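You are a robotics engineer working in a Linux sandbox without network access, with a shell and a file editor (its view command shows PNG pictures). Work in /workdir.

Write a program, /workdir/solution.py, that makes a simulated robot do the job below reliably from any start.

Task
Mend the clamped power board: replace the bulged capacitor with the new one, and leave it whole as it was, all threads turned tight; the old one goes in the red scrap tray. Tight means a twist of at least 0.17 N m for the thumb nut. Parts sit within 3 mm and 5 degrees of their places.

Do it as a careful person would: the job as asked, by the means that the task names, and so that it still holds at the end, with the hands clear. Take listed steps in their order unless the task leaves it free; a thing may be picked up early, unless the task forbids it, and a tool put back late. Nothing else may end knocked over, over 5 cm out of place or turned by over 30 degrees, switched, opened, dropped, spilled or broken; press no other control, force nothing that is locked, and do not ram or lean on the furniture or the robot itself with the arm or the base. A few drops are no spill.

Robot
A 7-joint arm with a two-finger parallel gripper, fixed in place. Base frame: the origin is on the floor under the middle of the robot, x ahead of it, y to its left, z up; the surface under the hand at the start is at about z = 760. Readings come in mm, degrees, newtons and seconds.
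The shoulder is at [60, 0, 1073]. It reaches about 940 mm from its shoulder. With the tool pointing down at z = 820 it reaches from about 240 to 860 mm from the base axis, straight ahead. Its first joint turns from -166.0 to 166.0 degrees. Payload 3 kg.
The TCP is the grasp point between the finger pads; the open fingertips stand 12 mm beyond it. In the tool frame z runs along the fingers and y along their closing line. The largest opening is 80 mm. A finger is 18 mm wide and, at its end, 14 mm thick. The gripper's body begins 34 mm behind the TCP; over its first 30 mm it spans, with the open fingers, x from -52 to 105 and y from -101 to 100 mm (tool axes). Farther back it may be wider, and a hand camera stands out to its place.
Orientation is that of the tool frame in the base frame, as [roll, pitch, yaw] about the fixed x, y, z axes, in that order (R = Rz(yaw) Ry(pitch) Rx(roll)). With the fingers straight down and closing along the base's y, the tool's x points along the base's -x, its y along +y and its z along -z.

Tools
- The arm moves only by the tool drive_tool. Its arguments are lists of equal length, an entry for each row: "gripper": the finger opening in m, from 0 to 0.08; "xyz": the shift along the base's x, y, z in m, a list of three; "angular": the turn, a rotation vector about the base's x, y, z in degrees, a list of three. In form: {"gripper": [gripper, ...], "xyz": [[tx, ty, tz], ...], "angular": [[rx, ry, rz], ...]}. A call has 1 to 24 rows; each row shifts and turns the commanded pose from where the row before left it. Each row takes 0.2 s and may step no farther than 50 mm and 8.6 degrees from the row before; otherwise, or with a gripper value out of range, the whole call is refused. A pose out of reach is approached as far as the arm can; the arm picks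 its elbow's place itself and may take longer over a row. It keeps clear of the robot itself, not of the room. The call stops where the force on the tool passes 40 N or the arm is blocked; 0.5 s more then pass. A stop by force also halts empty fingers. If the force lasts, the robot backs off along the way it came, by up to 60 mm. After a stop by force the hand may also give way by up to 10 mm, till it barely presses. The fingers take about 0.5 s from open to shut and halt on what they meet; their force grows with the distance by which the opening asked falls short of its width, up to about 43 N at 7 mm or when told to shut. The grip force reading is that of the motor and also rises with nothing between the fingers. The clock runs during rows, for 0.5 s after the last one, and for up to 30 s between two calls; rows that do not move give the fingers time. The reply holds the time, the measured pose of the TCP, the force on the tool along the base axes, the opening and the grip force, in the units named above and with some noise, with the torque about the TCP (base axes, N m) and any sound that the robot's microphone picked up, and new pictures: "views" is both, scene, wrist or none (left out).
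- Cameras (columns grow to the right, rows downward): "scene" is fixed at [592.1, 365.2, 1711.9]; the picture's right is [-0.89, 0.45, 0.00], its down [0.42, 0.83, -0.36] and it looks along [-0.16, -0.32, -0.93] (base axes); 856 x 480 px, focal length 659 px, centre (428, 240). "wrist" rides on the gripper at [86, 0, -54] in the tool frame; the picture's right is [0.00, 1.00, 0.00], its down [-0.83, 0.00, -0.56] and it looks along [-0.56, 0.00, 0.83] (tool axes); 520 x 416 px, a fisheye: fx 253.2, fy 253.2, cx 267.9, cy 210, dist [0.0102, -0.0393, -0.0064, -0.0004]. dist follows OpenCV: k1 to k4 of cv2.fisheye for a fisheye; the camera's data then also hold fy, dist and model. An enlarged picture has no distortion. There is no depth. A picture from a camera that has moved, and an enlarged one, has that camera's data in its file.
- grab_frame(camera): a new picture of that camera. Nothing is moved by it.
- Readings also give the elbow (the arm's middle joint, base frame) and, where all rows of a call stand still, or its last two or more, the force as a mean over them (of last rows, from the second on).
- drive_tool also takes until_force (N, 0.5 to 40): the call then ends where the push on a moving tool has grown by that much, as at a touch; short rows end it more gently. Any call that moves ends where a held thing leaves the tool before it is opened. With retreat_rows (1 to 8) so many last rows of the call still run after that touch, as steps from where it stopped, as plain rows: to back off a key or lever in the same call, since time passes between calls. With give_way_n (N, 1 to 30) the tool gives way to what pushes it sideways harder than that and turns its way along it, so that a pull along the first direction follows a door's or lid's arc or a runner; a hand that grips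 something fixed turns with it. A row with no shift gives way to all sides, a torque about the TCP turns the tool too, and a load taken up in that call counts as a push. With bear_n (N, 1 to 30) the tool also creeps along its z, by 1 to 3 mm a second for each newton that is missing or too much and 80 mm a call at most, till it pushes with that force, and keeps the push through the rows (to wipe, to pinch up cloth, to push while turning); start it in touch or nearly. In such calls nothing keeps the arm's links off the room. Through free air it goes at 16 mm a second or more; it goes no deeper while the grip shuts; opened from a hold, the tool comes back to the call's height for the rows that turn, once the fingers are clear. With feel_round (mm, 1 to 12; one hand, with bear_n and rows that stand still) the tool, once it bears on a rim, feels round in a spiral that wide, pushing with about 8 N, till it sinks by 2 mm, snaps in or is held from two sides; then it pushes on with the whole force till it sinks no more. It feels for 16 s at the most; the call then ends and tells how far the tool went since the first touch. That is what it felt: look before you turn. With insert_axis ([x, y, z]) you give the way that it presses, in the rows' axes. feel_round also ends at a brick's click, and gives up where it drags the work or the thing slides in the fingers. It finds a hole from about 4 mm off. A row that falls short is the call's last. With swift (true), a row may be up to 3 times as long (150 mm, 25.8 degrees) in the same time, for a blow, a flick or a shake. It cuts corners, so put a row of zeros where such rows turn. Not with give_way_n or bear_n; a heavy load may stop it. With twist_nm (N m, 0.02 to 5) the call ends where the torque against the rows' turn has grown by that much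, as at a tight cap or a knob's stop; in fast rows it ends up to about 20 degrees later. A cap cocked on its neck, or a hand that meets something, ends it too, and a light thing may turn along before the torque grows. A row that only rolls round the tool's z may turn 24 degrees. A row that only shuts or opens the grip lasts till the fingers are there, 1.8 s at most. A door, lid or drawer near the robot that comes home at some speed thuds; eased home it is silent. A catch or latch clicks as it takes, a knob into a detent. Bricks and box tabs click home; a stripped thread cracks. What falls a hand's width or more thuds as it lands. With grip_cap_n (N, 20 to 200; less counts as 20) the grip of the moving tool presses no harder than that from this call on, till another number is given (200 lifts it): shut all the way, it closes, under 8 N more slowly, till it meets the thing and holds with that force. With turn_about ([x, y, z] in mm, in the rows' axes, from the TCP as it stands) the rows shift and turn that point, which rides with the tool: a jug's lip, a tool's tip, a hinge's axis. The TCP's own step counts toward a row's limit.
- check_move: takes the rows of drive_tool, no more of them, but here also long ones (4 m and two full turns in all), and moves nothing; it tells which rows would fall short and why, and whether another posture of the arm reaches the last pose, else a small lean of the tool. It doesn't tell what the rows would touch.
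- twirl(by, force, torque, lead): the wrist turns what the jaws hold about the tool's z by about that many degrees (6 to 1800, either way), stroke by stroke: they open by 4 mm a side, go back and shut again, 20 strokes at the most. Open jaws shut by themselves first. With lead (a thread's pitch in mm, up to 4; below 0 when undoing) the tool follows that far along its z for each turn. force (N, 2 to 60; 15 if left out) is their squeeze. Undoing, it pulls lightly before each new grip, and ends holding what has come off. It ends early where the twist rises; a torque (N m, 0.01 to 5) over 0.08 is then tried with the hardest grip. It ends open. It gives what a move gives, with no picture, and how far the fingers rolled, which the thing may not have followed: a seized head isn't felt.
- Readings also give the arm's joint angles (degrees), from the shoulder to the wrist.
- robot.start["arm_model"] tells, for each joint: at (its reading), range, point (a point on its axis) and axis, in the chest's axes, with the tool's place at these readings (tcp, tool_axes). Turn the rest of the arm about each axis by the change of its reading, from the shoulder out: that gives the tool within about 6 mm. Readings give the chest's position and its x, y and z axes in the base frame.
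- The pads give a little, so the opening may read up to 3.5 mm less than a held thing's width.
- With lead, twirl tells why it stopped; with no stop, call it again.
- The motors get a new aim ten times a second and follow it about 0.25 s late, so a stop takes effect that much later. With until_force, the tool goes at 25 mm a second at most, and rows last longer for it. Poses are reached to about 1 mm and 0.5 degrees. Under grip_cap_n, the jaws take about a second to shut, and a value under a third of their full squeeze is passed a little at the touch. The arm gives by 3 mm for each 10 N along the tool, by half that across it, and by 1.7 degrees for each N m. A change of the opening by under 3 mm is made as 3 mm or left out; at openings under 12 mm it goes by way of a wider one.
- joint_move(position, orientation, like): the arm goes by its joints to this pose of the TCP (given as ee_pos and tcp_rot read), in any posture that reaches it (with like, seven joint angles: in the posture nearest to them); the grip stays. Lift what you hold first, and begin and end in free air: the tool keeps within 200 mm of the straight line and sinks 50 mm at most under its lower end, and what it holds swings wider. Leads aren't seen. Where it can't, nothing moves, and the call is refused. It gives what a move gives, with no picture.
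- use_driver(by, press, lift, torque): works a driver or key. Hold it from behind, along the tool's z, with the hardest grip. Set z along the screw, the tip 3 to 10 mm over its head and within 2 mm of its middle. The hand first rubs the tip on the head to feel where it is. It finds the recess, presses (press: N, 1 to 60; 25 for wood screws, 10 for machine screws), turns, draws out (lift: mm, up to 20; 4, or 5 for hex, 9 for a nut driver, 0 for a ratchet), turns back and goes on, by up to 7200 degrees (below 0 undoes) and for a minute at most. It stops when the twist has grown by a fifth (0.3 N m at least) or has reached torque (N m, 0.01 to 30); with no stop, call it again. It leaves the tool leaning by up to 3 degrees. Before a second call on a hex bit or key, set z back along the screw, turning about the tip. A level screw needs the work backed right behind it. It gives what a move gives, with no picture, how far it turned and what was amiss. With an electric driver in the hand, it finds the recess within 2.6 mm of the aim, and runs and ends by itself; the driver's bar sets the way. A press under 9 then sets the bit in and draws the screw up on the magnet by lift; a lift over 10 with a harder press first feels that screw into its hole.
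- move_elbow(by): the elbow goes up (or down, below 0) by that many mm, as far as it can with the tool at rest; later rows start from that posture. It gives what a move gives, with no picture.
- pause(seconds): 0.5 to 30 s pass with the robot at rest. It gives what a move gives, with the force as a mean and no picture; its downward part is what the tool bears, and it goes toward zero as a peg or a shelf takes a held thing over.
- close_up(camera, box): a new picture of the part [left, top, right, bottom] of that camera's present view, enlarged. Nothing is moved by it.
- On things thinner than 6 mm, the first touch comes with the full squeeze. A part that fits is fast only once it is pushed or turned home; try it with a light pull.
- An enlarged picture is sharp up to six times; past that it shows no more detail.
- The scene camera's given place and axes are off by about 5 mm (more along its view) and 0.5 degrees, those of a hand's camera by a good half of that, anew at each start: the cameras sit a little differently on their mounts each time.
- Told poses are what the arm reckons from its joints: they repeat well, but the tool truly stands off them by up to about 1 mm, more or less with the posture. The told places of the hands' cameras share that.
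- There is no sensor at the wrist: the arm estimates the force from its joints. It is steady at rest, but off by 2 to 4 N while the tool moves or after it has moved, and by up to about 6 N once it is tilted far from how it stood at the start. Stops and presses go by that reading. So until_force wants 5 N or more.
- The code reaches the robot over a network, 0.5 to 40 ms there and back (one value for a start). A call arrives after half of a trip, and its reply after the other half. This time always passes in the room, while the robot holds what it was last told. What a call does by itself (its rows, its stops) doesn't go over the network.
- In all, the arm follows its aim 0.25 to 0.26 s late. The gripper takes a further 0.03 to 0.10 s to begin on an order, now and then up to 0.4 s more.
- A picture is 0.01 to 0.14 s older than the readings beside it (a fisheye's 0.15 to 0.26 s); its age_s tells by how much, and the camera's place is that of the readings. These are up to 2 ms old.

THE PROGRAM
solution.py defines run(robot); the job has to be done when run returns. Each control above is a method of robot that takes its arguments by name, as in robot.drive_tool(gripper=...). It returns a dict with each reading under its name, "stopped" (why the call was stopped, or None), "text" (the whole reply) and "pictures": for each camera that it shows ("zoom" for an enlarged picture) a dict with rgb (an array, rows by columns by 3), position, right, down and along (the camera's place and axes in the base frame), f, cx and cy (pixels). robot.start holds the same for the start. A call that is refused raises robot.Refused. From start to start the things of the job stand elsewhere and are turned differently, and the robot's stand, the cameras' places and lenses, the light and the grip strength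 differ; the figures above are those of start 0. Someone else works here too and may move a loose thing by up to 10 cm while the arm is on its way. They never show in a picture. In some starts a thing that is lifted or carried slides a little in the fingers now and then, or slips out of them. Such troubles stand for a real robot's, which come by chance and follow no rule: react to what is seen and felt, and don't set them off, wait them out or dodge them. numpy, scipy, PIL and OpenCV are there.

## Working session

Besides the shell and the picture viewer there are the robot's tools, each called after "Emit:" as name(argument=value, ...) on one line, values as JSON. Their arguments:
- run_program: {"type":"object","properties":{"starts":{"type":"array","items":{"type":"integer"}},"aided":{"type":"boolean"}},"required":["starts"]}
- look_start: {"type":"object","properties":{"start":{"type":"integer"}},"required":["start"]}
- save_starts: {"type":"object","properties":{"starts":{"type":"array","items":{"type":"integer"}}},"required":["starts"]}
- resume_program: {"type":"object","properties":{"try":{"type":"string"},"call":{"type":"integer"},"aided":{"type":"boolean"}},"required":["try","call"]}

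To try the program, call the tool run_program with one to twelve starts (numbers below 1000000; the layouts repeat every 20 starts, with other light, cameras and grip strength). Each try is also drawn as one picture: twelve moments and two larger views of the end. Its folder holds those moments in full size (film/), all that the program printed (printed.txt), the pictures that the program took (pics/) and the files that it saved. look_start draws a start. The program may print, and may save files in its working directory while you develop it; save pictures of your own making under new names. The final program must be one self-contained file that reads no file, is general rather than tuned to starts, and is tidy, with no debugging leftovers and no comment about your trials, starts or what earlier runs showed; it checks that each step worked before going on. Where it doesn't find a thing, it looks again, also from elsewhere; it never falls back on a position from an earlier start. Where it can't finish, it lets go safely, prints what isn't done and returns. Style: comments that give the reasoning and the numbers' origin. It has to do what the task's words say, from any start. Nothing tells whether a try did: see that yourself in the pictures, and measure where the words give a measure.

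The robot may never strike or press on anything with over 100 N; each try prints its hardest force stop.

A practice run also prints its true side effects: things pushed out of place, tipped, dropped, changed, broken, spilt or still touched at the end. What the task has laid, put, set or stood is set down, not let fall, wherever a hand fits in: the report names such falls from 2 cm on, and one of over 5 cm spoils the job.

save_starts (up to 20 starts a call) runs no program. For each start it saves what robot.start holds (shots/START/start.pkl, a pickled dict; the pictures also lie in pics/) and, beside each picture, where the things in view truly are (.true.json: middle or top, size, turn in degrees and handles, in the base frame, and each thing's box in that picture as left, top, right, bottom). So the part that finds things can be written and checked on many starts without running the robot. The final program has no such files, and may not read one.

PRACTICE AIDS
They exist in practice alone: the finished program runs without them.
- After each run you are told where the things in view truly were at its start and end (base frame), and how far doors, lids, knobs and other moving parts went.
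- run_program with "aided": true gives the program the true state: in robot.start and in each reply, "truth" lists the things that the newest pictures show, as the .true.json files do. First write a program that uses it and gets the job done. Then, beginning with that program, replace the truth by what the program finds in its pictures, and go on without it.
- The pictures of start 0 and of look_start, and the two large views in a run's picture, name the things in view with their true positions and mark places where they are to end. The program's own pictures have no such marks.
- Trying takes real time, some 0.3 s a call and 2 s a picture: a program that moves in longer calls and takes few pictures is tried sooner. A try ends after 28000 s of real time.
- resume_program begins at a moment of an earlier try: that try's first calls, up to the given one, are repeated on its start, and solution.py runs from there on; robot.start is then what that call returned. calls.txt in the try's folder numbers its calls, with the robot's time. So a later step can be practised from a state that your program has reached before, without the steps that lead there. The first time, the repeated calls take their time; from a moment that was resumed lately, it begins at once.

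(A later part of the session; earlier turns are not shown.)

```bash
cd /workdir; cat src/h_job.py; cat dev/harness.py dev/mk.sh dev/lg.sh dev/v.py dev/tile.py dev/pv.py
```

```text
# ---------------------------------------------------------------- the job

class Repair(Worker):

    def steps(self):
        """Each step is a part, a test of how that part lies, and what to do while the test fails."""
        bench = self.bench
        (first, second), bar, old, new = bench.nuts, bench.bar, bench.old, bench.new

        def is_off(part):
            return not bench.over_board(part)

        return [("take off the first nut", first, is_off, self.take_off),
                ("take off the second nut", second, is_off, self.take_off),
                ("lift off the bar", bar, is_off, self.take_off),
                ("put the bulged capacitor in the tray", old, bench.in_tray, self.scrap),
                ("fit the new capacitor", new, self.is_home, self.plug_in),
                ("put the bar back", bar, self.is_home, self.lay_bar),
                ("tighten the first nut", first, self.is_tight, self.screw_on),
                ("tighten the second nut", second, self.is_tight, self.screw_on),
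                ("see that the bulged capacitor is still in the tray", old, bench.in_tray, self.scrap)]

    def work_on(self, part, is_done, act):
        """Looks and acts by turns. Trouble only costs a round, as the next starts from what it sees."""
        self.remember()
        last = "it doesn't get there"
        for _ in range(14):
            try:
                if self.arm.held:
                    self.park(self.arm.held)
                if not part.mounted:
                    self.find(part)
                    if is_done(part):
                        return
                act(part)
            except (Trouble, self.robot.Refused) as trouble:
                last = trouble
                print(f"Trying again: {trouble}.")
        raise Trouble(last)

    def let_go(self):
        """Ends with the hand empty and up. What it holds is set down, if need be right where it is."""
        arm = self.arm
        for act in (lambda part: self.set_down(part, self.spots_for(part)), self.set_down_here):
            try:
                if arm.held:
                    act(arm.held)
            except (Trouble, self.robot.Refused) as trouble:
                print(f"While letting go: {trouble}.")
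        if not arm.held:
            arm.shift(UP * max(0, TABLE + self.HIGH - arm.pose.p[2]), 25.0, until_force=15)

    def set_down_here(self, part):
        self.arm.feel_to(np.array([*self.arm.pose.p[:2], TABLE]))
        self.release(part)

    # ------------------------------------------------------------ the survey

    def survey(self):
        bench = self.bench
        self.find_board()
        self.calibrate()
        views = [self.remember(x) for x in (-160, 160, 0)]
        if not (bench.tray and bench.holder):
            raise Trouble("the red tray or the new capacitor's holder isn't to be seen")
        bench.new.pose = upright(bench.holder.p + UP * CAP_TOP_IN_HOLDER, bench.board.yaw)
        bench.plan, bench.wood = find_wood(views[-1], bench.board)
        self.find_bulged()
        # The bar needs the longest free place, so that is kept for it.
        bar = bench.bar
        bar.hold = next(hold for hold in bar.holds(bar.pose) if hold.use == "fitting")
        bar.in_hand = bar.hold.tool.inverse()
        choices = self.seats_for(bar, self.spots_for(bar), lambda tool: tool)
        if not choices:
            raise Trouble("there is no free place for the bar")
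        bar.spot = min(choices, key=lambda c: c[0] + self.arm.strain(c[1]))[2]

    def find_board(self):
        """The board's rough frame. If the arm hides it, the arm swings aside and both cameras look again."""
        arm, bench, pictures = self.arm, self.bench, self.robot.start["pictures"]
        views, z = [View(pictures["scene"]), View(pictures["wrist"])], TABLE + self.HIGH + 35
        arm.shift(UP * max(0, z - arm.pose.p[2]), 30.0)
        for swing in (-50, 50, 0, None):
            for view in views:
                score, board = find_board(view, (400, 0), 600, 5, np.arange(0, 360, 4))
                if score > 0.75:
                    arm.go(hand_at([*board((0, -30, 0))[:2], z], board.yaw - 90))
                    score, board = find_board(arm.look(), board.p, 40, 2, board.yaw + np.arange(-10, 10.1))
                if score > 0.75:
                    bench.board = board
                    return
            if swing is not None:
                arm.go(hand_at(polar(450, swing, z + 50), swing + 180))
                views = [arm.look(), View(self.robot.grab_frame(camera="scene")["pictures"]["scene"])]
        raise Trouble("the board isn't to be seen")

    def calibrate(self):
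        """Seen from several sides, a nut only stays in its place if the camera's mount is right.
        This gives the mount's error, and the two studs as the arm reckons them."""
        arm, bench, sightings = self.arm, self.bench, []
        tops = [bench.board((x, 0, NUT_TOP)) for x in (STUD_X, -STUD_X)]

        def sight(i, reach):
            fit = self.measure(nut_shape, upright(tops[i]), (5, 5, 5, 0, 0, 0), reach)
            if fit.share > 0.55:
                told = fit.outlines[0].view.told
                sightings.append((i, told, told.inverse()(fit.pose.p)))
                tops[i] = fit.pose.p
            return fit.share > 0.55

        # Far off to the sides of the picture, the nuts show how the camera is rolled.
        self.travel([(0, hand_at(bench.board((0, 0, 150)), bench.board.yaw - 90))])
        for i in (0, 1):
            sight(i, 16)
        for i, headings in ((1, (-90, -170, -10)), (0, (-10, -90, -170))):
            seen = 0
            for heading in headings:
                tool = hand_at([*tops[i][:2], TABLE + NUT_TOP + 32], bench.board.yaw + heading)
                if arm.turn_to(tool)[1] < 156 and self.way_to(tool):
                    arm.go(tool)
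                    seen += sight(i, 12)
            if seen < 2:
                raise Trouble("a thumb nut doesn't show where it should be")

        def misfits(x):
            # The mount is good to about 3 mm and 0.3 degrees. Turns about the vertical can't tell
            # height, so the nuts' own height stands in. x[12] takes up an error of scale.
            terms = [x[:3] / 2.5, x[3:6] / 0.3, [(x[8] - TABLE - NUT_TOP) / 0.7, (x[11] - x[8]) / 0.3, x[12] / 0.005]]
            for i, told, seen_at in sightings:
                miss = told.nudged(x[:6]).inverse()(x[6 + 3 * i:9 + 3 * i]) - seen_at * (1 + x[12])
                depth = miss @ unit(seen_at)
                terms += [(miss - depth * unit(seen_at)) / 0.12, [depth / 0.4]]
            return np.concatenate(terms)

        x = least_squares(misfits, np.r_[np.zeros(6), tops[0], tops[1], 0], loss="soft_l1", f_scale=2, x_scale="jac").x
        studs = x[6:12].reshape(2, 3)
        if abs(np.linalg.norm(studs[0] - studs[1]) - 2 * STUD_X) > 2:
            raise Trouble("the nuts aren't as far apart as the bar's holes")
        arm.mount_error = x[:6]
        bench.board = upright(studs.mean(axis=0) - UP * NUT_TOP, bearing(studs[0] - studs[1]))
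        for nut, stud in zip(bench.nuts, studs):
            nut.pose = nut.home = upright(stud, bench.board.yaw - 90)
        bench.bar.pose = bench.bar.home = bench.board * Pose((0, 0, BAR_TOP))

    def find_bulged(self):
        """The sound capacitors are blue; the bulged one has leaked and is brown all over."""
        bench, board = self.bench, self.bench.board
        self.view_from(board((0, 0, 70)), board.yaw - 90, swing=0)
        view = self.arm.look_at(board((0, 0, 48)), 75)
        front = np.array([polar(12.4, a, z) for a in range(-140, -39, 5) for z in range(38, 60, 2)])
        blue = [np.percentile(blueness(view.colours(board(front + (x, 0, 0)))[0]), 85) for x in SOCKETS_X]
        brownest, *others = np.argsort(blue)
        if blue[others[0]] - blue[brownest] < 0.12:
            raise Trouble("no capacitor stands out as bulged")
        bench.old.pose = bench.old.home = bench.new.home = board * Pose((SOCKETS_X[brownest], 0, CAP_TOP))
        bench.fixed = [post(board, SOCKETS_X[i], CAP_WIDTH / 2, CAP_TOP) for i in others]

    # ------------------------------------------------------------ the nuts

    @staticmethod
    def is_on_stud(nut):
        x, y, rise = nut.pose.p - nut.home.p
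        return np.hypot(x, y) < 2.5 and -2 < rise < THREAD_LENGTH + 2 and nut.pose.tilt < 10

    def is_tight(self, nut):
        return nut in self.tightened and self.is_on_stud(nut) and nut.pose.p[2] < nut.home.p[2] + 2

    def turn_nut(self, nut, sign, torque):
        """Gives the nut up to two and a half turns with the hand on the stud's axis; the thread is
        M6, with a pitch of 1 mm. Gives why the turning ended and how far the fingers rolled."""
        arm = self.arm
        # The tool drifts and leans a little in the strokes, so it is set anew each time.
        arm.settle(hand_at([*nut.home.p[:2], nut.pose.p[2] + 0.5], heading_of(arm.pose)))
        why, rolled = arm.twirl(by=900 * sign, force=25, torque=torque, lead=1.0 * sign)
        nut.pose = upright([*nut.home.p[:2], nut.pose.p[2] - sign * rolled / 360], nut.home.yaw)
        if "come off" not in why:
            arm.grip(NUT_WIDTH + 14)
            fit = self.measure(nut_shape, nut.pose, (2, 2, 4, 0, 0, 0), 6)
            nut.pose = fit.pose
            if fit.share < 0.4 or not self.is_on_stud(nut):
                raise Trouble("the nut doesn't show on its stud")
        return why, rolled

    def reach_for_stud(self, nut):
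        self.arm.opening, nut.mounted = NUT_WIDTH + 14, False
        self.travel([(0.05 * abs(turn), hand_at(nut.pose.p + UP * 16, nut.home.yaw + turn)) for turn in (0, 30, -30)])

    def unscrew(self, nut):
        arm = self.arm
        self.reach_for_stud(nut)
        for _ in range(8):
            if "come off" in self.turn_nut(nut, -1, 0.6)[0]:
                nut.pose = upright(arm.pose.p - UP * 0.5, heading_of(arm.pose))
                nut.hold = Hold(nut.pose.inverse() * arm.pose, NUT_WIDTH, 0, "fitting")
                self.lift(nut)
                return
        raise Trouble("the nut doesn't come off")

    def screw_on(self, nut):
        if self.is_on_stud(nut):
            self.reach_for_stud(nut)
            for _ in range(8):
                # 0.17 N m is asked for; the pads begin to slip at about 0.35.
                why, rolled = self.turn_nut(nut, 1, 0.26)
                if "torque asked" in why and rolled < 30 and nut.pose.p[2] < nut.home.p[2] + 1:
                    self.tightened.append(nut)
                    return
            raise Trouble("the nut doesn't get tight")
        if self.fetch(nut):
            top = nut.home.p + UP * THREAD_LENGTH
            seats = [(0.05 * abs(turn), upright(top, nut.home.yaw + turn - heading_of(nut.hold.tool))) for turn in (0, 30, -30)]
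            seat = self.travel(self.seats_for(nut, seats, lambda tool: tool.shifted(UP * 25)))[2]
            self.lower_into(nut, seat, STUD_TOP + NUT_HEIGHT - NUT_TOP - THREAD_LENGTH)
            self.release(nut)

    # ------------------------------------------------------------ the other parts

    @staticmethod
    def is_home(part):
        """Within 2 mm and 4 degrees: the task's bounds, less what the measuring may be off.
        The bar is the same either way round."""
        homes = [part.home] + [part.home * upright((0, 0, 0), 180)] * part.two_faced
        return any(np.all(np.less(part.pose.gap_to(home), (2.0, 4.0))) for home in homes)

    def fetch(self, part):
        """Takes the part for fitting. If it lies wrongly for that, it is brought one move
        nearer to lying right instead. Gives whether it is now held, ready to be fitted."""
        if self.tip_over(part):
            return False
        self.take(part)
        if part.hold.use != "fitting":
            self.park(part)
        return self.arm.held is part

    def take_off(self, part):
        if part in self.bench.nuts and self.is_on_stud(part):
            self.unscrew(part)
        else:
            self.take(part)
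        self.park(part)

    def scrap(self, old):
        bench, R = self.bench, levelled(old.pose.R)
        self.take(old)
        self.view_from(bench.tray.p, bench.board.yaw - 90, height=180.0)
        self.find_vessels(self.arm.look())
        floor = bench.tray.p + UP * TRAY_FLOOR
        self.set_down(old, [(0.01 * abs(turn), old.laid(turned("z", turn) @ R, floor)) for turn in range(-180, 180, 30)])

    def plug_in(self, new):
        if not self.fetch(new):
            return
        self.travel(self.seats_for(new, [(0, new.home)], lambda tool: tool.shifted(UP * 55)))
        socket = self.measure(socket_shape, new.home.shifted(-UP * CAP_HEIGHT), (2, 2, 0.5, 0, 0, 0), 4, 18, 0)
        if socket.share < 0.4:
            raise Trouble("the socket doesn't show as free")
        seat = Pose([*socket.pose.p[:2], new.home.p[2]], new.home.R)
        # The socket's springs take about 15 N.
        self.lower_into(new, seat, PIN_LENGTH, force=24.0)
        self.release(new)

    def lay_bar(self, bar):
        if self.fetch(bar):
            homes = [(0, bar.home), (15, bar.home * upright((0, 0, 0), 180))]
            seat = self.travel(self.seats_for(bar, homes, lambda tool: tool.shifted(UP * 35)))[2]
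            self.lower_into(bar, seat, STUD_TOP + BAR_HEIGHT - BAR_TOP)
            self.release(bar)


def run(robot):
    repair = Repair(robot)
    repair.tightened = []
    steps = repair.steps()
    try:
        repair.survey()
        while steps:
            repair.work_on(*steps[0][1:])
            steps.pop(0)
        print("The board is mended.")
    except (Trouble, robot.Refused) as trouble:
        print(f"Stopped: {trouble}. Not done: " + "; ".join(step[0] for step in steps) + ".")
    repair.let_go()


# ======== DEV HARNESS ========
import pickle as _pk, traceback as _tb, sys as _sys, os as _os, time as _time, glob as _glob
np.set_printoptions(suppress=True, precision=2, linewidth=220)
_log = open('log.txt', 'w'); _st = dict(n=0, job=None, truth={}, hook=None, calls=0, now={})
def L(*a): print(*a, file=_log, flush=True)
_skip = ('_who','call','drive','__init__','run','_run0','<lambda>','<module>','<listcomp>','fitinit','<genexpr>','work_on','_work','_best','best_of','_measure','picture_of','_wrap')
def _who():
    names = [f.name for f in _tb.extract_stack()[::-1] if f.filename == _who.__code__.co_filename and f.name not in _skip]
    return '<'.join(names)[:46]
def _rel(P):
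    j = _st['job']
    return j.bench.board.inverse() * P if j and j.bench.board else P
def _ps(P, flip=False):
    P = _rel(P); R = P.R @ (OVER if flip else np.eye(3))
    if not flip and P.tilt > 40: return '(%.1f %.1f %.1f|tilt %.0f z->%.1f x->%.1f)' % (*P.p, P.tilt, bearing(R[:, 2]), bearing(R[:, 0]))
    h = heading_of(Pose(R=R @ OVER)); r = Rotation.from_matrix(turned('z', -h) @ R).as_rotvec(degrees=True)
    return '(%.1f %.1f %.1f|%.1f r%.1f p%.1f)' % (*P.p, h, r[0], r[1])
def _tr(t):
    c = t.get('centre') or t.get('top'); P = _rel(upright(c, t.get('yaw', 0)))
    return '%s(%.0f %.0f %.0f|%.0f t%s)' % (t['name'][:14], *P.p, P.yaw, t.get('tilt'))
class _Spy:
    def __init__(s, r): s.r = r; s.start = r.start; s.Refused = r.Refused
    def __getattr__(s, name):
        f = getattr(s.r, name)
        def call(**k):
            if _st['hook'] and name == 'drive_tool':
                r = _st['hook'](s, k)
                if r is not None: return r
            _st['n'] += 1; n = _st['n']
            try: r = f(**k)
            except s.Refused as e: L(n, '!!! REFUSED', name, _who(), e); raise
            if name in ('grab_frame', 'close_up'):
                pic = list(r['pictures'].values())[0]; pic['n'] = n; a = _st['job'].arm; b = _st['job'].bench.board
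                ok, enc = cv2.imencode('.png', pic['rgb'][:, :, ::-1])
                _pk.dump(dict(pic={**pic, 'rgb': enc}, p=a.pose.p, R=a.pose.R, err=a.mount_error, who=_who(), board=(b.p, b.R) if b else None, truth=r.get('truth')), open('v%04d.pkl' % n, 'wb'))
                L(n, name, _who())
            elif name == 'check_move':
                if 'every row' not in r['text']: L(n, 'CHECK', _who(), r['text'][:230].replace('\n', ' '))
            elif 'ee_pos' in r:
                ex = {x: r[x] for x in r if x in ('heard', 'fingers rolled')}
                L(n, 't%.0f' % r['time'], _who(), _ps(Pose(r['ee_pos'], turned('xyz', r['tcp_rot'])), True), 'F', r['wrist_force'], 'w', r['width'], r['gripper_force'], 'q7', r['joint angles'][-1] if name != 'twirl' else r['joint angles'], ex or '', (r['stopped'] or '')[:110])
            for t in r.get('truth', []):
                if any(w in t['name'] for w in ('nut', 'bar', 'capac', 'tray')):
                    key = (t['name'], tuple(t.get('centre', ())), t.get('yaw'), t.get('tilt'))
                    if key not in _st['truth']: _st['truth'][key] = 1; L('      TRUTH', _tr(t))
            return r
        return call
def _show(s, tag=''):
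    if not s.outlines: L('      FIT none'); return s
    h = _st['job'].arm.pose * Pose(R=OVER); q = h.inverse() * s.pose
    L('      FIT', tag, s.shape.__name__, [o.view.data.get('n') for o in s.outlines], _ps(s.pose), 'd', s.pose.p - s.guess.p, 'hand', q.p, '%.2f' % s.share, {str(k): round(float(v), 2) for k, v in sorted(s.shares.items())})
    for o in s.outlines:
        im = np.ascontiguousarray(o.view.data['rgb'][:, :, ::-1])
        for p in Outline(o.view, s.shape, s.pose).pixels: cv2.circle(im, (int((p[0] - .5) * 16), int((p[1] - .5) * 16)), 14, (0, 255, 0), -1, cv2.LINE_AA, 4)
        cv2.imwrite('f%04d.jpg' % o.view.data.get('n', 0), im)
    return s
_fit0 = Fit.__init__
def fitinit(s, views, shape, guess, *a, **k):
    s.shape, s.guess = shape, guess; _fit0(s, views, shape, guess, *a, **k)
Fit.__init__ = fitinit
_best0 = best_of
def _best(fits): return _show(_best0(fits))
best_of = _best
_m0 = Worker.measure
def _measure(s, *a, **k): return _show(_m0(s, *a, **k))
Worker.measure = _measure
def _note(cls, name, text):
    f = getattr(cls, name)
    def _wrap(s, *a, **k):
        t = _time.process_time(); r = f(s, *a, **k); L('    >>', name, text(s, r, *a), 'cpu %.1f' % (_time.process_time() - t)); return r
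    setattr(cls, name, _wrap)
_note(Worker, 'find', lambda s, r, p: p.name + ' ' + _ps(p.pose) + ' mid ' + str(_rel(p.pose)(p.middle)))
_note(Worker, 'recognise', lambda s, r, p, at: '%s at %s -> %s' % (p.name, _ps(at), r and _ps(r)))
_note(Worker, 'take', lambda s, r, p: '%s %s w%s tool %s %s' % (p.name, p.hold.use, p.hold.width, p.hold.tool.p, Rotation.from_matrix(p.hold.tool.R @ OVER).as_rotvec(degrees=True)))
_note(Worker, 'check_hold', lambda s, r, p: 'off nominal %.1f mm %.1f deg' % p.in_hand.gap_to(p.hold.tool.inverse()))
_note(Worker, 'tip_over', lambda s, r, p: r)
_note(Worker, 'park', lambda s, r, p: p.name + _ps(p.pose))
_rep0 = Worker.__init__
def _repinit(s, r): _st['job'] = s; _rep0(s, r)
Worker.__init__ = _repinit
_tr0 = Trouble.__init__
def _trinit(s, *a): L('!!! TROUBLE', *a); Exception.__init__(s, *a)
Trouble.__init__ = _trinit
def _save(j, name):
    _pk.dump(dict(bench=j.bench, overviews=[(p, v.data, v.told.inverse() * v.camera) for p, v in j.overviews], err=j.arm.mount_error, opening=j.arm.opening, n=_st['n']), open(name, 'wb'))
_w0 = Repair.work_on
def _work(s, part, *a):
    L('==== STEP', part.name, a[1].__name__, 'after call', _st['n'])
    return _w0(s, part, *a)
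Repair.work_on = _work
_run0 = run
def run(robot):
    try: _run0(_Spy(robot))
    finally:
        j = _st['job']; b = j.bench; L('mount', j.arm.mount_error, 'board', b.board and (b.board.p, b.board.yaw), 'spot', b.bar.spot and _ps(b.bar.spot), 'cpu', _time.process_time())
#!/bin/bash
# mk.sh [clean]
cd /workdir
if [ "$1" = clean ]; then cat src/*.py > solution.py; else cat src/*.py dev/harness.py $1 > solution.py; fi
python -m py_compile solution.py && wc -l solution.py
#!/bin/bash
# lg.sh rundir pattern count [nth]
f=$(ls -d /workdir/runs/$1* | head -1)/log.txt
n=$(grep -n -- "$2" $f | sed -n "${4:-1}p" | cut -d: -f1)
sed -n "$n,+$3p" $f | grep -v ' close_up \| grab_frame \| steady<' | grep -v "${X:-zzzz}" | sed 's/stopped in row/row/; s/the force on the tool changed by as much as was asked.*/touch/; s/<travel//; s/go<settle/settle/; s/shift<feel_to/feel/' | cut -c1-${W:-210}
import pickle, json, glob, os, sys
for f in sorted(glob.glob('/workdir/src/[a-e]_*.py')): exec(compile(open(f).read(),f,'exec'))
np.set_printoptions(suppress=True,precision=2,linewidth=170)
def LV(n,err=np.zeros(6)):
    d=pickle.load(open(n+'.pkl','rb')); v=View(d['pic'],err); v.tool=Pose(d['p'],d['R']); return v
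def draw(view,shape,pose,scale=1,im=None,col=(0,255,0)):
    if im is None: im=cv2.resize(np.ascontiguousarray(view.data['rgb'][:,:,::-1]),None,fx=scale,fy=scale,interpolation=cv2.INTER_CUBIC)
    o=Outline(view,shape,pose)
    for p in o.pixels: cv2.circle(im,(int((p[0]*scale-0.5)*16),int((p[1]*scale-0.5)*16)),16,col,-1,cv2.LINE_AA,4)
    return im
def sheet(ims,cols,w,out='/workdir/dev/t.png'):
    ims=[cv2.resize(i,(w,int(i.shape[0]*w/i.shape[1])),interpolation=cv2.INTER_AREA) for i in ims]
    h=max(i.shape[0] for i in ims); ims=[cv2.copyMakeBorder(i,0,h-i.shape[0],0,0,0) for i in ims]
    while len(ims)%cols: ims.append(np.zeros_like(ims[0]))
    cv2.imwrite(out,np.vstack([np.hstack(ims[j:j+cols]) for j in range(0,len(ims),cols)]))
def LR(run,n):
    f=glob.glob('/workdir/runs/%s*/v%04d.pkl'%(run,n))[0] if isinstance(run,str) and not run.endswith('.pkl') else run
    d=pickle.load(open(f,'rb')); pic=dict(d['pic']); pic['rgb']=cv2.imdecode(pic['rgb'],1)[:,:,::-1].copy()
    v=View(pic,d['err']); v.tool=Pose(d['p'],d['R']); v.who=d['who']; v.board=d['board'] and Pose(*d['board']); return v
import sys, cv2, numpy as np
out=sys.argv[1]; cols=int(sys.argv[2]); w=int(sys.argv[3]); fs=sys.argv[4:]
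ims=[]
for f in fs:
    im=cv2.imread(f); 
    s=w/im.shape[1]; im=cv2.resize(im,None,fx=s,fy=s,interpolation=cv2.INTER_AREA if s<1 else cv2.INTER_CUBIC)
    cv2.putText(im,'/'.join(f.split('/')[-2:])[-34:],(4,14),0,0.45,(0,255,255),1)
    ims.append(im)
h=max(i.shape[0] for i in ims)
ims=[cv2.copyMakeBorder(i,0,h-i.shape[0],0,max(0,w-i.shape[1]),0)[:,:w] for i in ims]
while len(ims)%cols: ims.append(np.zeros_like(ims[0]))
cv2.imwrite(out,np.vstack([np.hstack(ims[j:j+cols]) for j in range(0,len(ims),cols)]))
import sys,pickle,cv2
for f in sys.argv[1:]:
    d=pickle.load(open(f,'rb')); open(f[:-4]+'.png','wb').write(d['pic']['rgb'].tobytes())
```

```bash
cd /workdir; ls runs | tail -12; for r in runs/029*; do echo == $r; grep -n "==== STEP\|TROUBLE\|>> " $r/log.txt | cut -c1-190 | head -60; done
```

```text
025_start0
026_start8
027_start11
027_start6
027_start8
028_start11
028_start6
028_start8
029_start11
029_start14
029_start6
029_start8
== runs/029_start11
54:==== STEP thumb nut take_off after call 49
91:    >> park thumb nut(199.8 39.9 13.7|45.1 r0.1 p-0.1) cpu 2.0
97:    >> find thumb nut (199.1 39.4 13.4|-90.0 r-0.0 p0.1) mid [199.1   39.46   6.35] cpu 0.3
98:==== STEP thumb nut take_off after call 84
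144:    >> park thumb nut(20.5 -94.8 13.9|-89.5 r0.2 p0.1) cpu 2.0
150:    >> find thumb nut (19.8 -95.4 14.5|-90.0 r0.1 p0.2) mid [ 19.81 -95.38   7.5 ] cpu 0.3
151:==== STEP bar take_off after call 124
163:    >> take bar fitting w13.0 tool [0.  0.  6.5] [0. 0. 0.] cpu 1.2
179:    >> park bar(320.9 0.5 9.9|-89.4 r-0.1 p0.2) cpu 1.2
185:    >> find bar (319.9 -0.5 8.0|-89.6 r-0.1 p0.1) mid [319.85  -0.47   4.03] cpu 0.3
186:==== STEP bulged capacitor scrap after call 151
199:    >> take bulged capacitor fitting w25.0 tool [  0.   0. -10.] [0. 0. 0.] cpu 0.9
236:    >> recognise bulged capacitor at (-224.7 23.5 40.9|0.0 r0.0 p0.0) -> (-227.7 -23.8 14.3|tilt 92 z->-89.9 x->89.8) cpu 10.3
237:    >> find bulged capacitor (-227.7 -23.8 14.3|tilt 92 z->-89.9 x->90.1) mid [-227.73   -3.31   14.95] cpu 10.6
238:==== STEP new capacitor plug_in after call 193
249:    >> find new capacitor (225.1 -41.4 45.9|23.5 r-0.0 p0.1) mid [225.08 -41.46  25.4 ] cpu 1.0
250:    >> tip_over False cpu 0.0
262:    >> take new capacitor fitting w25.0 tool [  0.   0. -10.] [  0.   0. 180.] cpu 2.0
274:    >> check_hold off nominal 1.0 mm 0.3 deg cpu 0.1
281:    >> check_hold off nominal 0.9 mm 0.3 deg cpu 0.1
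300:    >> find new capacitor (-0.5 -0.5 65.5|-0.2 r-0.3 p0.0) mid [-0.53 -0.56 44.98] cpu 1.1
301:==== STEP bar lay_bar after call 239
309:    >> find bar (319.9 -0.6 7.8|-89.6 r-0.0 p0.1) mid [319.88  -0.63   3.78] cpu 0.5
310:    >> tip_over False cpu 0.0
326:    >> take bar fitting w13.0 tool [0.  0.  6.5] [0. 0. 0.] cpu 3.1
337:!!! TROUBLE the bar doesn't show in the fingers as it should
346:    >> park bar(321.0 0.3 7.5|-89.9 r-0.0 p0.0) cpu 1.3
352:    >> find bar (320.1 0.3 7.7|-89.8 r-0.0 p0.0) mid [320.08   0.35   3.74] cpu 0.4
353:    >> tip_over False cpu 0.0
366:    >> take bar fitting w13.0 tool [0.  0.  6.5] [0. 0. 0.] cpu 2.9
369:!!! TROUBLE the bar slipped out of the fingers
380:    >> recognise bar at (320.2 0.1 7.9|-89.8 r0.0 p0.0) -> (315.1 -0.1 0.0|tilt 178 z->179.6 x->-86.4) cpu 36.1
381:    >> find bar (315.4 -0.1 8.0|-86.4 r-1.6 p0.1) mid [315.26  -0.11   4.04] cpu 36.1
382:    >> tip_over False cpu 0.0
397:    >> take bar fitting w13.0 tool [0.  0.  6.5] [0. 0. 0.] cpu 3.4
407:!!! TROUBLE the bar doesn't show in the fingers as it should
417:    >> park bar(320.2 0.3 7.8|-90.3 r-0.2 p-0.0) cpu 1.3
423:    >> find bar (319.3 -0.1 7.6|-90.2 r-0.1 p-0.0) mid [319.34  -0.1    3.64] cpu 0.4
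424:    >> tip_over False cpu 0.0
439:    >> take bar fitting w13.0 tool [0.  0.  6.5] [0. 0. 0.] cpu 3.3
442:!!! TROUBLE the bar slipped out of the fingers
455:    >> recognise bar at (319.2 -0.6 7.9|-90.1 r0.0 p0.0) -> (344.1 -1.4 -0.2|tilt 179 z->3.8 x->-89.7) cpu 34.3
456:    >> find bar (343.9 -1.4 7.8|-89.7 r1.1 p0.1) mid [344.02  -1.4    3.78] cpu 34.3
457:    >> tip_over False cpu 0.0
471:    >> take bar fitting w13.0 tool [0.  0.  6.5] [0. 0. 0.] cpu 2.6
483:!!! TROUBLE the bar doesn't show in the fingers as it should
496:    >> park bar(340.7 0.0 10.1|-89.7 r-0.2 p0.2) cpu 1.0
502:    >> find bar (339.5 -0.4 8.1|-89.8 r-0.1 p0.1) mid [339.44  -0.4    4.11] cpu 0.3
503:    >> tip_over False cpu 0.0
518:    >> take bar fitting w13.0 tool [0.  0.  6.5] [0. 0. 0.] cpu 2.7
528:!!! TROUBLE the bar doesn't show in the fingers as it should
538:    >> park bar(340.8 -0.3 7.9|-90.2 r0.2 p0.2) cpu 0.9
544:    >> find bar (340.1 -0.4 7.9|-90.0 r0.2 p0.1) mid [340.07  -0.34   3.9 ] cpu 0.3
545:    >> tip_over False cpu 0.0
561:    >> take bar fitting w13.0 tool [0.  0.  6.5] [0. 0. 0.] cpu 2.7
571:!!! TROUBLE the bar doesn't show in the fingers as it should
580:    >> park bar(339.9 -0.1 7.9|-89.5 r0.1 p0.2) cpu 0.9
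586:    >> find bar (339.1 -0.3 8.0|-89.8 r0.2 p0.2) mid [339.09  -0.31   4.04] cpu 0.3
587:    >> tip_over False cpu 0.0
602:    >> take bar fitting w13.0 tool [0.  0.  6.5] [0. 0. 0.] cpu 2.9
== runs/029_start14
54:==== STEP thumb nut take_off after call 49
89:    >> park thumb nut(259.9 -9.8 13.6|0.4 r0.2 p-0.1) cpu 2.3
95:    >> find thumb nut (260.6 -9.1 14.1|-90.0 r0.1 p0.2) mid [260.6   -9.12   7.13] cpu 0.2
96:==== STEP thumb nut take_off after call 82
123:!!! TROUBLE the thumb nut slipped out of the fingers
135:    >> recognise thumb nut at (0.2 -94.8 14.0|-90.2 r0.0 p0.0) -> (6.6 -89.9 14.2|-31.1 r0.5 p0.4) cpu 6.7
136:    >> find thumb nut (6.6 -89.9 14.2|-90.0 r-0.1 p0.6) mid [  6.54 -89.78   7.17] cpu 6.7
137:==== STEP bar take_off after call 116
150:    >> take bar fitting w13.0 tool [0.  0.  6.5] [0. 0. 0.] cpu 1.2
163:    >> park bar(220.7 -99.0 7.9|-0.3 r0.0 p-0.1) cpu 1.4
169:    >> find bar (220.4 -98.8 8.3|-0.1 r0.2 p-0.1) mid [220.36 -98.81   4.27] cpu 0.6
170:==== STEP bulged capacitor scrap after call 141
183:    >> take bulged capacitor fitting w25.0 tool [  0.   0. -10.] [0. 0. 0.] cpu 1.0
219:    >> recognise bulged capacitor at (-224.1 23.9 41.0|-0.1 r0.0 p0.0) -> None cpu 10.3
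235:    >> recognise bulged capacitor at (-196.0 -10.0 41.0|90.0 r0.0 p0.0) -> (-222.0 -17.2 16.2|tilt 90 z->-89.6 x->93.2) cpu 10.7
236:    >> find bulged capacitor (-222.0 -17.2 16.2|tilt 90 z->-89.6 x->90.4) mid [-222.1     3.31   16.24] cpu 21.9
237:==== STEP new capacitor plug_in after call 201
248:    >> find new capacitor (185.9 21.8 46.2|-13.9 r0.0 p0.0) mid [185.84  21.82  25.73] cpu 1.2
249:    >> tip_over False cpu 0.0
263:    >> take new capacitor fitting w25.0 tool [  0.   0. -10.] [0. 0. 0.] cpu 2.3
275:    >> check_hold off nominal 1.0 mm 0.3 deg cpu 0.2
281:    >> check_hold off nominal 1.2 mm 0.3 deg cpu 0.1
301:    >> find new capacitor (0.1 -0.1 66.1|0.1 r-0.0 p-0.2) mid [ 0.19 -0.12 45.59] cpu 1.2
302:==== STEP bar lay_bar after call 248
310:    >> find bar (220.2 -99.1 8.7|-0.3 r0.3 p-0.1) mid [220.21 -99.03   4.66] cpu 0.5
311:    >> tip_over False cpu 0.0
326:    >> take bar fitting w13.0 tool [0.  0.  6.5] [  0.   0. 180.] cpu 3.1
329:!!! TROUBLE the bar slipped out of the fingers
341:    >> recognise bar at (221.5 -99.4 8.0|-0.1 r0.0 p0.0) -> (221.8 -84.0 12.8|tilt 60 z->90.7 x->2.5) cpu 36.3
342:    >> find bar (221.8 -84.0 12.8|tilt 60 z->90.7 x->2.5) mid [221.84 -87.46  10.84] cpu 36.3
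348:    >> tip_over True cpu 0.3
360:    >> recognise bar at (221.8 -87.5 8.0|2.5 r0.0 p0.0) -> None cpu 36.1
376:    >> recognise bar at (222.0 -104.0 8.0|-180.0 r0.0 p0.0) -> (219.7 -94.2 8.4|tilt 75 z->90.7 x->-179.4) cpu 34.3
377:    >> find bar (219.7 -94.2 8.4|tilt 75 z->90.7 x->0.6) mid [219.7  -98.03   7.3 ] cpu 73.1
383:    >> tip_over True cpu 0.3
395:    >> recognise bar at (219.7 -98.0 8.0|0.6 r0.0 p0.0) -> None cpu 31.4
412:    >> recognise bar at (212.0 -94.0 8.0|-180.0 r0.0 p0.0) -> (220.5 -79.2 9.5|tilt 60 z->90.7 x->-179.1) cpu 31.5
413:    >> find bar (220.5 -79.2 9.5|tilt 60 z->90.7 x->0.9) mid [220.58 -82.65   7.5 ] cpu 65.2
420:    >> tip_over True cpu 0.4
432:    >> recognise bar at (220.6 -82.6 8.0|0.9 r0.0 p0.0) -> (226.0 -99.2 13.1|tilt 114 z->-89.5 x->0.6) cpu 30.4
433:    >> find bar (225.9 -91.9 16.3|tilt 66 z->90.5 x->0.6) mid [225.97 -95.54  14.69] cpu 30.4
434:    >> tip_over False cpu 0.0
442:!!! TROUBLE the bar isn't where it was a moment ago
448:    >> find bar (226.0 -92.1 16.1|tilt 66 z->90.4 x->0.5) mid [225.99 -95.76  14.45] cpu 0.3
449:    >> tip_over False cpu 0.0
464:!!! TROUBLE the fingers missed the bar
470:    >> find bar (214.6 -86.9 16.3|tilt 65 z->91.3 x->1.3) mid [214.67 -90.56  14.57] cpu 0.3
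471:    >> tip_over False cpu 0.0
484:!!! TROUBLE the fingers missed the bar
490:    >> find bar (210.6 -80.7 16.8|tilt 65 z->91.5 x->1.5) mid [210.75 -84.36  15.06] cpu 0.3
491:    >> tip_over False cpu 0.0
500:!!! TROUBLE the bar isn't where it was a moment ago
506:    >> find bar (209.9 -80.5 16.6|tilt 64 z->91.6 x->1.5) mid [210.01 -84.11  14.83] cpu 0.3
507:    >> tip_over False cpu 0.0
516:!!! TROUBLE the bar isn't where it was a moment ago
522:    >> find bar (209.8 -80.4 16.5|tilt 63 z->91.5 x->1.5) mid [209.9  -83.95  14.75] cpu 0.3
523:    >> tip_over False cpu 0.0
532:!!! TROUBLE the bar isn't where it was a moment ago
538:    >> find bar (209.9 -80.1 16.5|tilt 63 z->91.6 x->1.5) mid [209.97 -83.62  14.67] cpu 0.3
539:    >> tip_over False cpu 0.0
== runs/029_start6
54:==== STEP thumb nut take_off after call 49
93:    >> park thumb nut(160.2 -90.4 15.3|-0.1 r-0.2 p-0.0) cpu 2.0
99:    >> find thumb nut (160.5 -91.6 14.5|-90.0 r-0.1 p0.1) mid [160.49 -91.59   7.51] cpu 0.4
100:==== STEP thumb nut take_off after call 86
137:    >> park thumb nut(-260.3 -100.5 13.8|45.2 r0.3 p-0.1) cpu 2.1
143:    >> find thumb nut (-261.0 -100.7 14.4|-90.0 r-0.0 p0.2) mid [-261.   -100.7     7.35] cpu 0.4
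144:==== STEP bar take_off after call 119
154:    >> take bar fitting w13.0 tool [0.  0.  6.5] [0. 0. 0.] cpu 1.2
167:    >> park bar(200.2 125.7 9.3|-45.0 r0.4 p-0.1) cpu 2.2
183:    >> recognise bar at (200.2 125.7 8.2|-45.0 r0.0 p0.0) -> (200.1 124.4 1.1|tilt 172 z->42.4 x->-45.0) cpu 38.1
184:    >> find bar (199.2 123.6 9.0|-45.0 r8.2 p-0.4) mid [199.65 124.03   5.01] cpu 38.4
185:==== STEP bulged capacitor scrap after call 154
198:    >> take bulged capacitor fitting w25.0 tool [  0.   0. -10.] [0. 0. 0.] cpu 0.9
235:    >> recognise bulged capacitor at (-224.4 21.8 41.2|-0.2 r0.0 p0.0) -> None cpu 10.2
243:    >> recognise bulged capacitor at (520.5 -115.7 41.2|45.0 r0.0 p0.0) -> None cpu 9.3
260:    >> recognise bulged capacitor at (-5.7 -2.8 71.2|45.0 r0.0 p0.0) -> (-31.2 -20.8 52.2|tilt 156 z->-9.4 x->165.1) cpu 10.4
261:    >> find bulged capacitor (-31.2 -20.8 52.2|tilt 156 z->-9.4 x->1.7) mid [-39.27 -19.44  71.01] cpu 30.7
267:!!! TROUBLE the bulged capacitor isn't where it was a moment ago
282:    >> recognise bulged capacitor at (-39.3 -19.4 71.2|1.7 r0.0 p0.0) -> None cpu 10.1
290:    >> recognise bulged capacitor at (523.3 -112.8 41.2|45.0 r0.0 p0.0) -> None cpu 9.5
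301:    >> recognise bulged capacitor at (-212.1 -19.9 41.2|45.0 r0.0 p0.0) -> None cpu 10.8
317:    >> recognise bulged capacitor at (162.7 -86.2 41.2|45.0 r0.0 p0.0) -> None cpu 10.8
336:!!! TROUBLE the hand met something on its way down
338:    >> recognise bulged capacitor at (-142.9 29.6 71.2|45.0 r0.0 p0.0) -> None cpu 9.2
358:!!! TROUBLE the hand met something on its way down
360:    >> recognise bulged capacitor at (-110.3 19.7 71.2|45.0 r0.0 p0.0) -> (-102.2 -1.3 43.5|tilt 178 z->79.3 x->-135.0) cpu 7.9
361:    >> find bulged capacitor (-102.2 -1.3 43.5|tilt 178 z->79.3 x->-0.0) mid [-102.3    -1.95   63.94] cpu 61.1
370:!!! TROUBLE the bulged capacitor isn't where it was a moment ago
386:    >> recognise bulged capacitor at (-102.3 -1.9 71.2|-0.0 r0.0 p0.0) -> None cpu 8.1
402:    >> recognise bulged capacitor at (-207.9 -29.8 41.2|45.0 r0.0 p0.0) -> (-226.9 16.4 15.7|tilt 87 z->89.3 x->88.3) cpu 9.1
403:    >> find bulged capacitor (-226.9 16.4 15.7|tilt 87 z->89.3 x->89.3) mid [-227.14   -4.08   14.65] cpu 18.0
404:==== STEP new capacitor plug_in after call 369
415:    >> find new capacitor (246.3 -36.3 46.3|3.8 r0.0 p0.0) mid [246.3  -36.32  25.81] cpu 1.1
416:    >> tip_over False cpu 0.0
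430:    >> take new capacitor fitting w25.0 tool [  0.   0. -10.] [0. 0. 0.] cpu 1.9
442:    >> check_hold off nominal 1.3 mm 0.9 deg cpu 0.1
448:    >> check_hold off nominal 1.4 mm 0.8 deg cpu 0.1
468:    >> find new capacitor (-0.1 -0.2 66.2|-0.2 r-0.2 p0.0) mid [-0.15 -0.3  45.73] cpu 1.1
469:==== STEP bar lay_bar after call 416
479:    >> find bar (198.8 123.5 9.5|-45.1 r8.3 p-0.4) mid [199.28 123.86   5.5 ] cpu 0.4
480:    >> tip_over False cpu 0.0
481:!!! TROUBLE there is no room for the fingers at the bar
486:    >> find bar (198.8 123.4 9.6|-45.1 r8.5 p-0.4) mid [199.27 123.82   5.62] cpu 0.4
487:    >> tip_over False cpu 0.0
488:!!! TROUBLE there is no room for the fingers at the bar
493:    >> find bar (198.8 123.5 9.4|-45.0 r8.5 p-0.3) mid [199.26 123.87   5.42] cpu 0.4
494:    >> tip_over False cpu 0.0
495:!!! TROUBLE there is no room for the fingers at the bar
500:    >> find bar (198.7 123.4 9.7|-44.9 r8.5 p-0.3) mid [199.18 123.82   5.71] cpu 0.3
501:    >> tip_over False cpu 0.0
502:!!! TROUBLE there is no room for the fingers at the bar
507:    >> find bar (198.5 123.3 9.5|-45.0 r8.6 p-0.2) mid [198.95 123.71   5.53] cpu 0.3
508:    >> tip_over False cpu 0.0
509:!!! TROUBLE there is no room for the fingers at the bar
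514:    >> find bar (198.8 123.3 9.5|-45.0 r8.7 p-0.2) mid [199.27 123.69   5.59] cpu 0.3
515:    >> tip_over False cpu 0.0
516:!!! TROUBLE there is no room for the fingers at the bar
521:    >> find bar (199.0 123.2 9.5|-45.0 r8.7 p-0.2) mid [199.42 123.61   5.5 ] cpu 0.3
522:    >> tip_over False cpu 0.0
523:!!! TROUBLE there is no room for the fingers at the bar
== runs/029_start8
54:==== STEP thumb nut take_off after call 49
93:    >> park thumb nut(200.2 10.2 13.7|44.7 r-0.2 p-0.0) cpu 2.2
99:    >> find thumb nut (199.5 10.1 14.5|-90.0 r0.0 p-0.0) mid [199.52  10.1    7.49] cpu 0.2
100:==== STEP thumb nut take_off after call 85
137:    >> park thumb nut(0.9 -95.5 14.9|-90.1 r0.2 p0.2) cpu 2.4
143:    >> find thumb nut (1.6 -96.6 14.6|-90.0 r0.1 p0.1) mid [  1.6  -96.63   7.64] cpu 0.2
144:==== STEP bar take_off after call 119
156:    >> take bar fitting w13.0 tool [0.  0.  6.5] [0. 0. 0.] cpu 1.1
168:    >> park bar(-159.5 -99.7 7.9|0.3 r-0.0 p-0.4) cpu 1.3
174:    >> find bar (-160.2 -100.7 8.4|0.0 r0.1 p-0.3) mid [-160.21 -100.71    4.4 ] cpu 0.6
175:==== STEP bulged capacitor scrap after call 143
189:    >> take bulged capacitor fitting w25.0 tool [  0.   0. -10.] [0. 0. 0.] cpu 0.9
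227:    >> recognise bulged capacitor at (-223.5 22.7 40.8|-0.6 r0.0 p0.0) -> (-221.6 -20.8 15.6|tilt 90 z->-90.6 x->62.9) cpu 11.0
228:    >> find bulged capacitor (-221.6 -20.8 15.6|tilt 90 z->-90.6 x->89.4) mid [-221.42   -0.27   15.66] cpu 11.3
229:==== STEP new capacitor plug_in after call 185
240:    >> find new capacitor (201.4 -71.9 46.3|6.6 r0.1 p-0.1) mid [201.42 -71.91  25.75] cpu 1.2
241:    >> tip_over False cpu 0.0
256:    >> take new capacitor fitting w25.0 tool [  0.   0. -10.] [0. 0. 0.] cpu 2.2
268:    >> check_hold off nominal 1.1 mm 0.6 deg cpu 0.1
274:    >> check_hold off nominal 1.2 mm 0.5 deg cpu 0.1
294:    >> find new capacitor (-0.5 -0.3 66.6|-0.0 r-0.3 p-0.7) mid [-0.23 -0.4  46.06] cpu 1.1
295:==== STEP bar lay_bar after call 234
303:    >> find bar (-160.5 -100.6 8.5|0.1 r0.3 p-0.3) mid [-160.44 -100.54    4.55] cpu 0.3
304:    >> tip_over False cpu 0.0
318:    >> take bar fitting w13.0 tool [0.  0.  6.5] [0. 0. 0.] cpu 2.6
328:!!! TROUBLE the bar doesn't show in the fingers as it should
337:    >> park bar(-159.4 -99.4 8.3|0.2 r0.2 p-0.3) cpu 1.3
343:    >> find bar (-159.4 -100.8 8.7|-0.0 r0.4 p-0.2) mid [-159.38 -100.75    4.66] cpu 0.3
344:    >> tip_over False cpu 0.0
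360:    >> take bar fitting w13.0 tool [0.  0.  6.5] [0. 0. 0.] cpu 3.0
371:!!! TROUBLE the bar doesn't show in the fingers as it should
381:    >> park bar(-160.3 -100.2 8.0|-0.1 r-0.0 p-0.1) cpu 1.2
387:    >> find bar (-160.4 -101.3 8.4|-0.1 r0.1 p-0.1) mid [-160.43 -101.32    4.44] cpu 0.3
388:    >> tip_over False cpu 0.0
402:    >> take bar fitting w13.0 tool [0.  0.  6.5] [0. 0. 0.] cpu 2.8
412:!!! TROUBLE the bar doesn't show in the fingers as it should
421:    >> park bar(-160.4 -99.2 8.4|-0.0 r0.1 p-0.1) cpu 1.3
427:    >> find bar (-160.5 -100.2 8.4|0.0 r0.2 p-0.1) mid [-160.46 -100.21    4.35] cpu 0.3
428:    >> tip_over False cpu 0.0
441:    >> take bar fitting w13.0 tool [0.  0.  6.5] [0. 0. 0.] cpu 3.0
449:!!! TROUBLE the bar doesn't show in the fingers as it should
456:    >> park bar(-159.9 -99.3 8.0|-0.1 r-0.1 p-0.0) cpu 1.2
462:    >> find bar (-160.1 -100.5 8.4|-0.0 r0.0 p-0.0) mid [-160.1  -100.45    4.45] cpu 0.3
463:    >> tip_over False cpu 0.0
477:    >> take bar fitting w13.0 tool [0.  0.  6.5] [0. 0. 0.] cpu 3.1
486:!!! TROUBLE the bar doesn't show in the fingers as it should
493:    >> park bar(-160.1 -100.2 8.4|0.1 r0.0 p-0.1) cpu 1.2
499:    >> find bar (-159.9 -101.6 8.5|-0.1 r0.2 p-0.0) mid [-159.87 -101.56    4.52] cpu 0.4
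500:    >> tip_over False cpu 0.0
515:    >> take bar fitting w13.0 tool [0.  0.  6.5] [0. 0. 0.] cpu 3.0
525:!!! TROUBLE the bar doesn't show in the fingers as it should
533:    >> park bar(-159.5 -99.5 8.2|-0.3 r0.1 p-0.0) cpu 1.2
539:    >> find bar (-159.4 -101.1 8.7|-0.1 r0.3 p0.0) mid [-159.39 -101.06    4.74] cpu 0.4
540:    >> tip_over False cpu 0.0
555:    >> take bar fitting w13.0 tool [0.  0.  6.5] [0. 0. 0.] cpu 3.2
564:!!! TROUBLE the bar doesn't show in the fingers as it should
573:    >> park bar(-160.6 -99.6 8.6|0.4 r0.2 p-0.1) cpu 1.3
579:    >> find bar (-160.8 -100.8 8.7|0.5 r0.3 p-0.1) mid [-160.84 -100.73    4.72] cpu 0.4
580:    >> tip_over False cpu 0.0
594:    >> take bar fitting w13.0 tool [0.  0.  6.5] [0. 0. 0.] cpu 3.2
```

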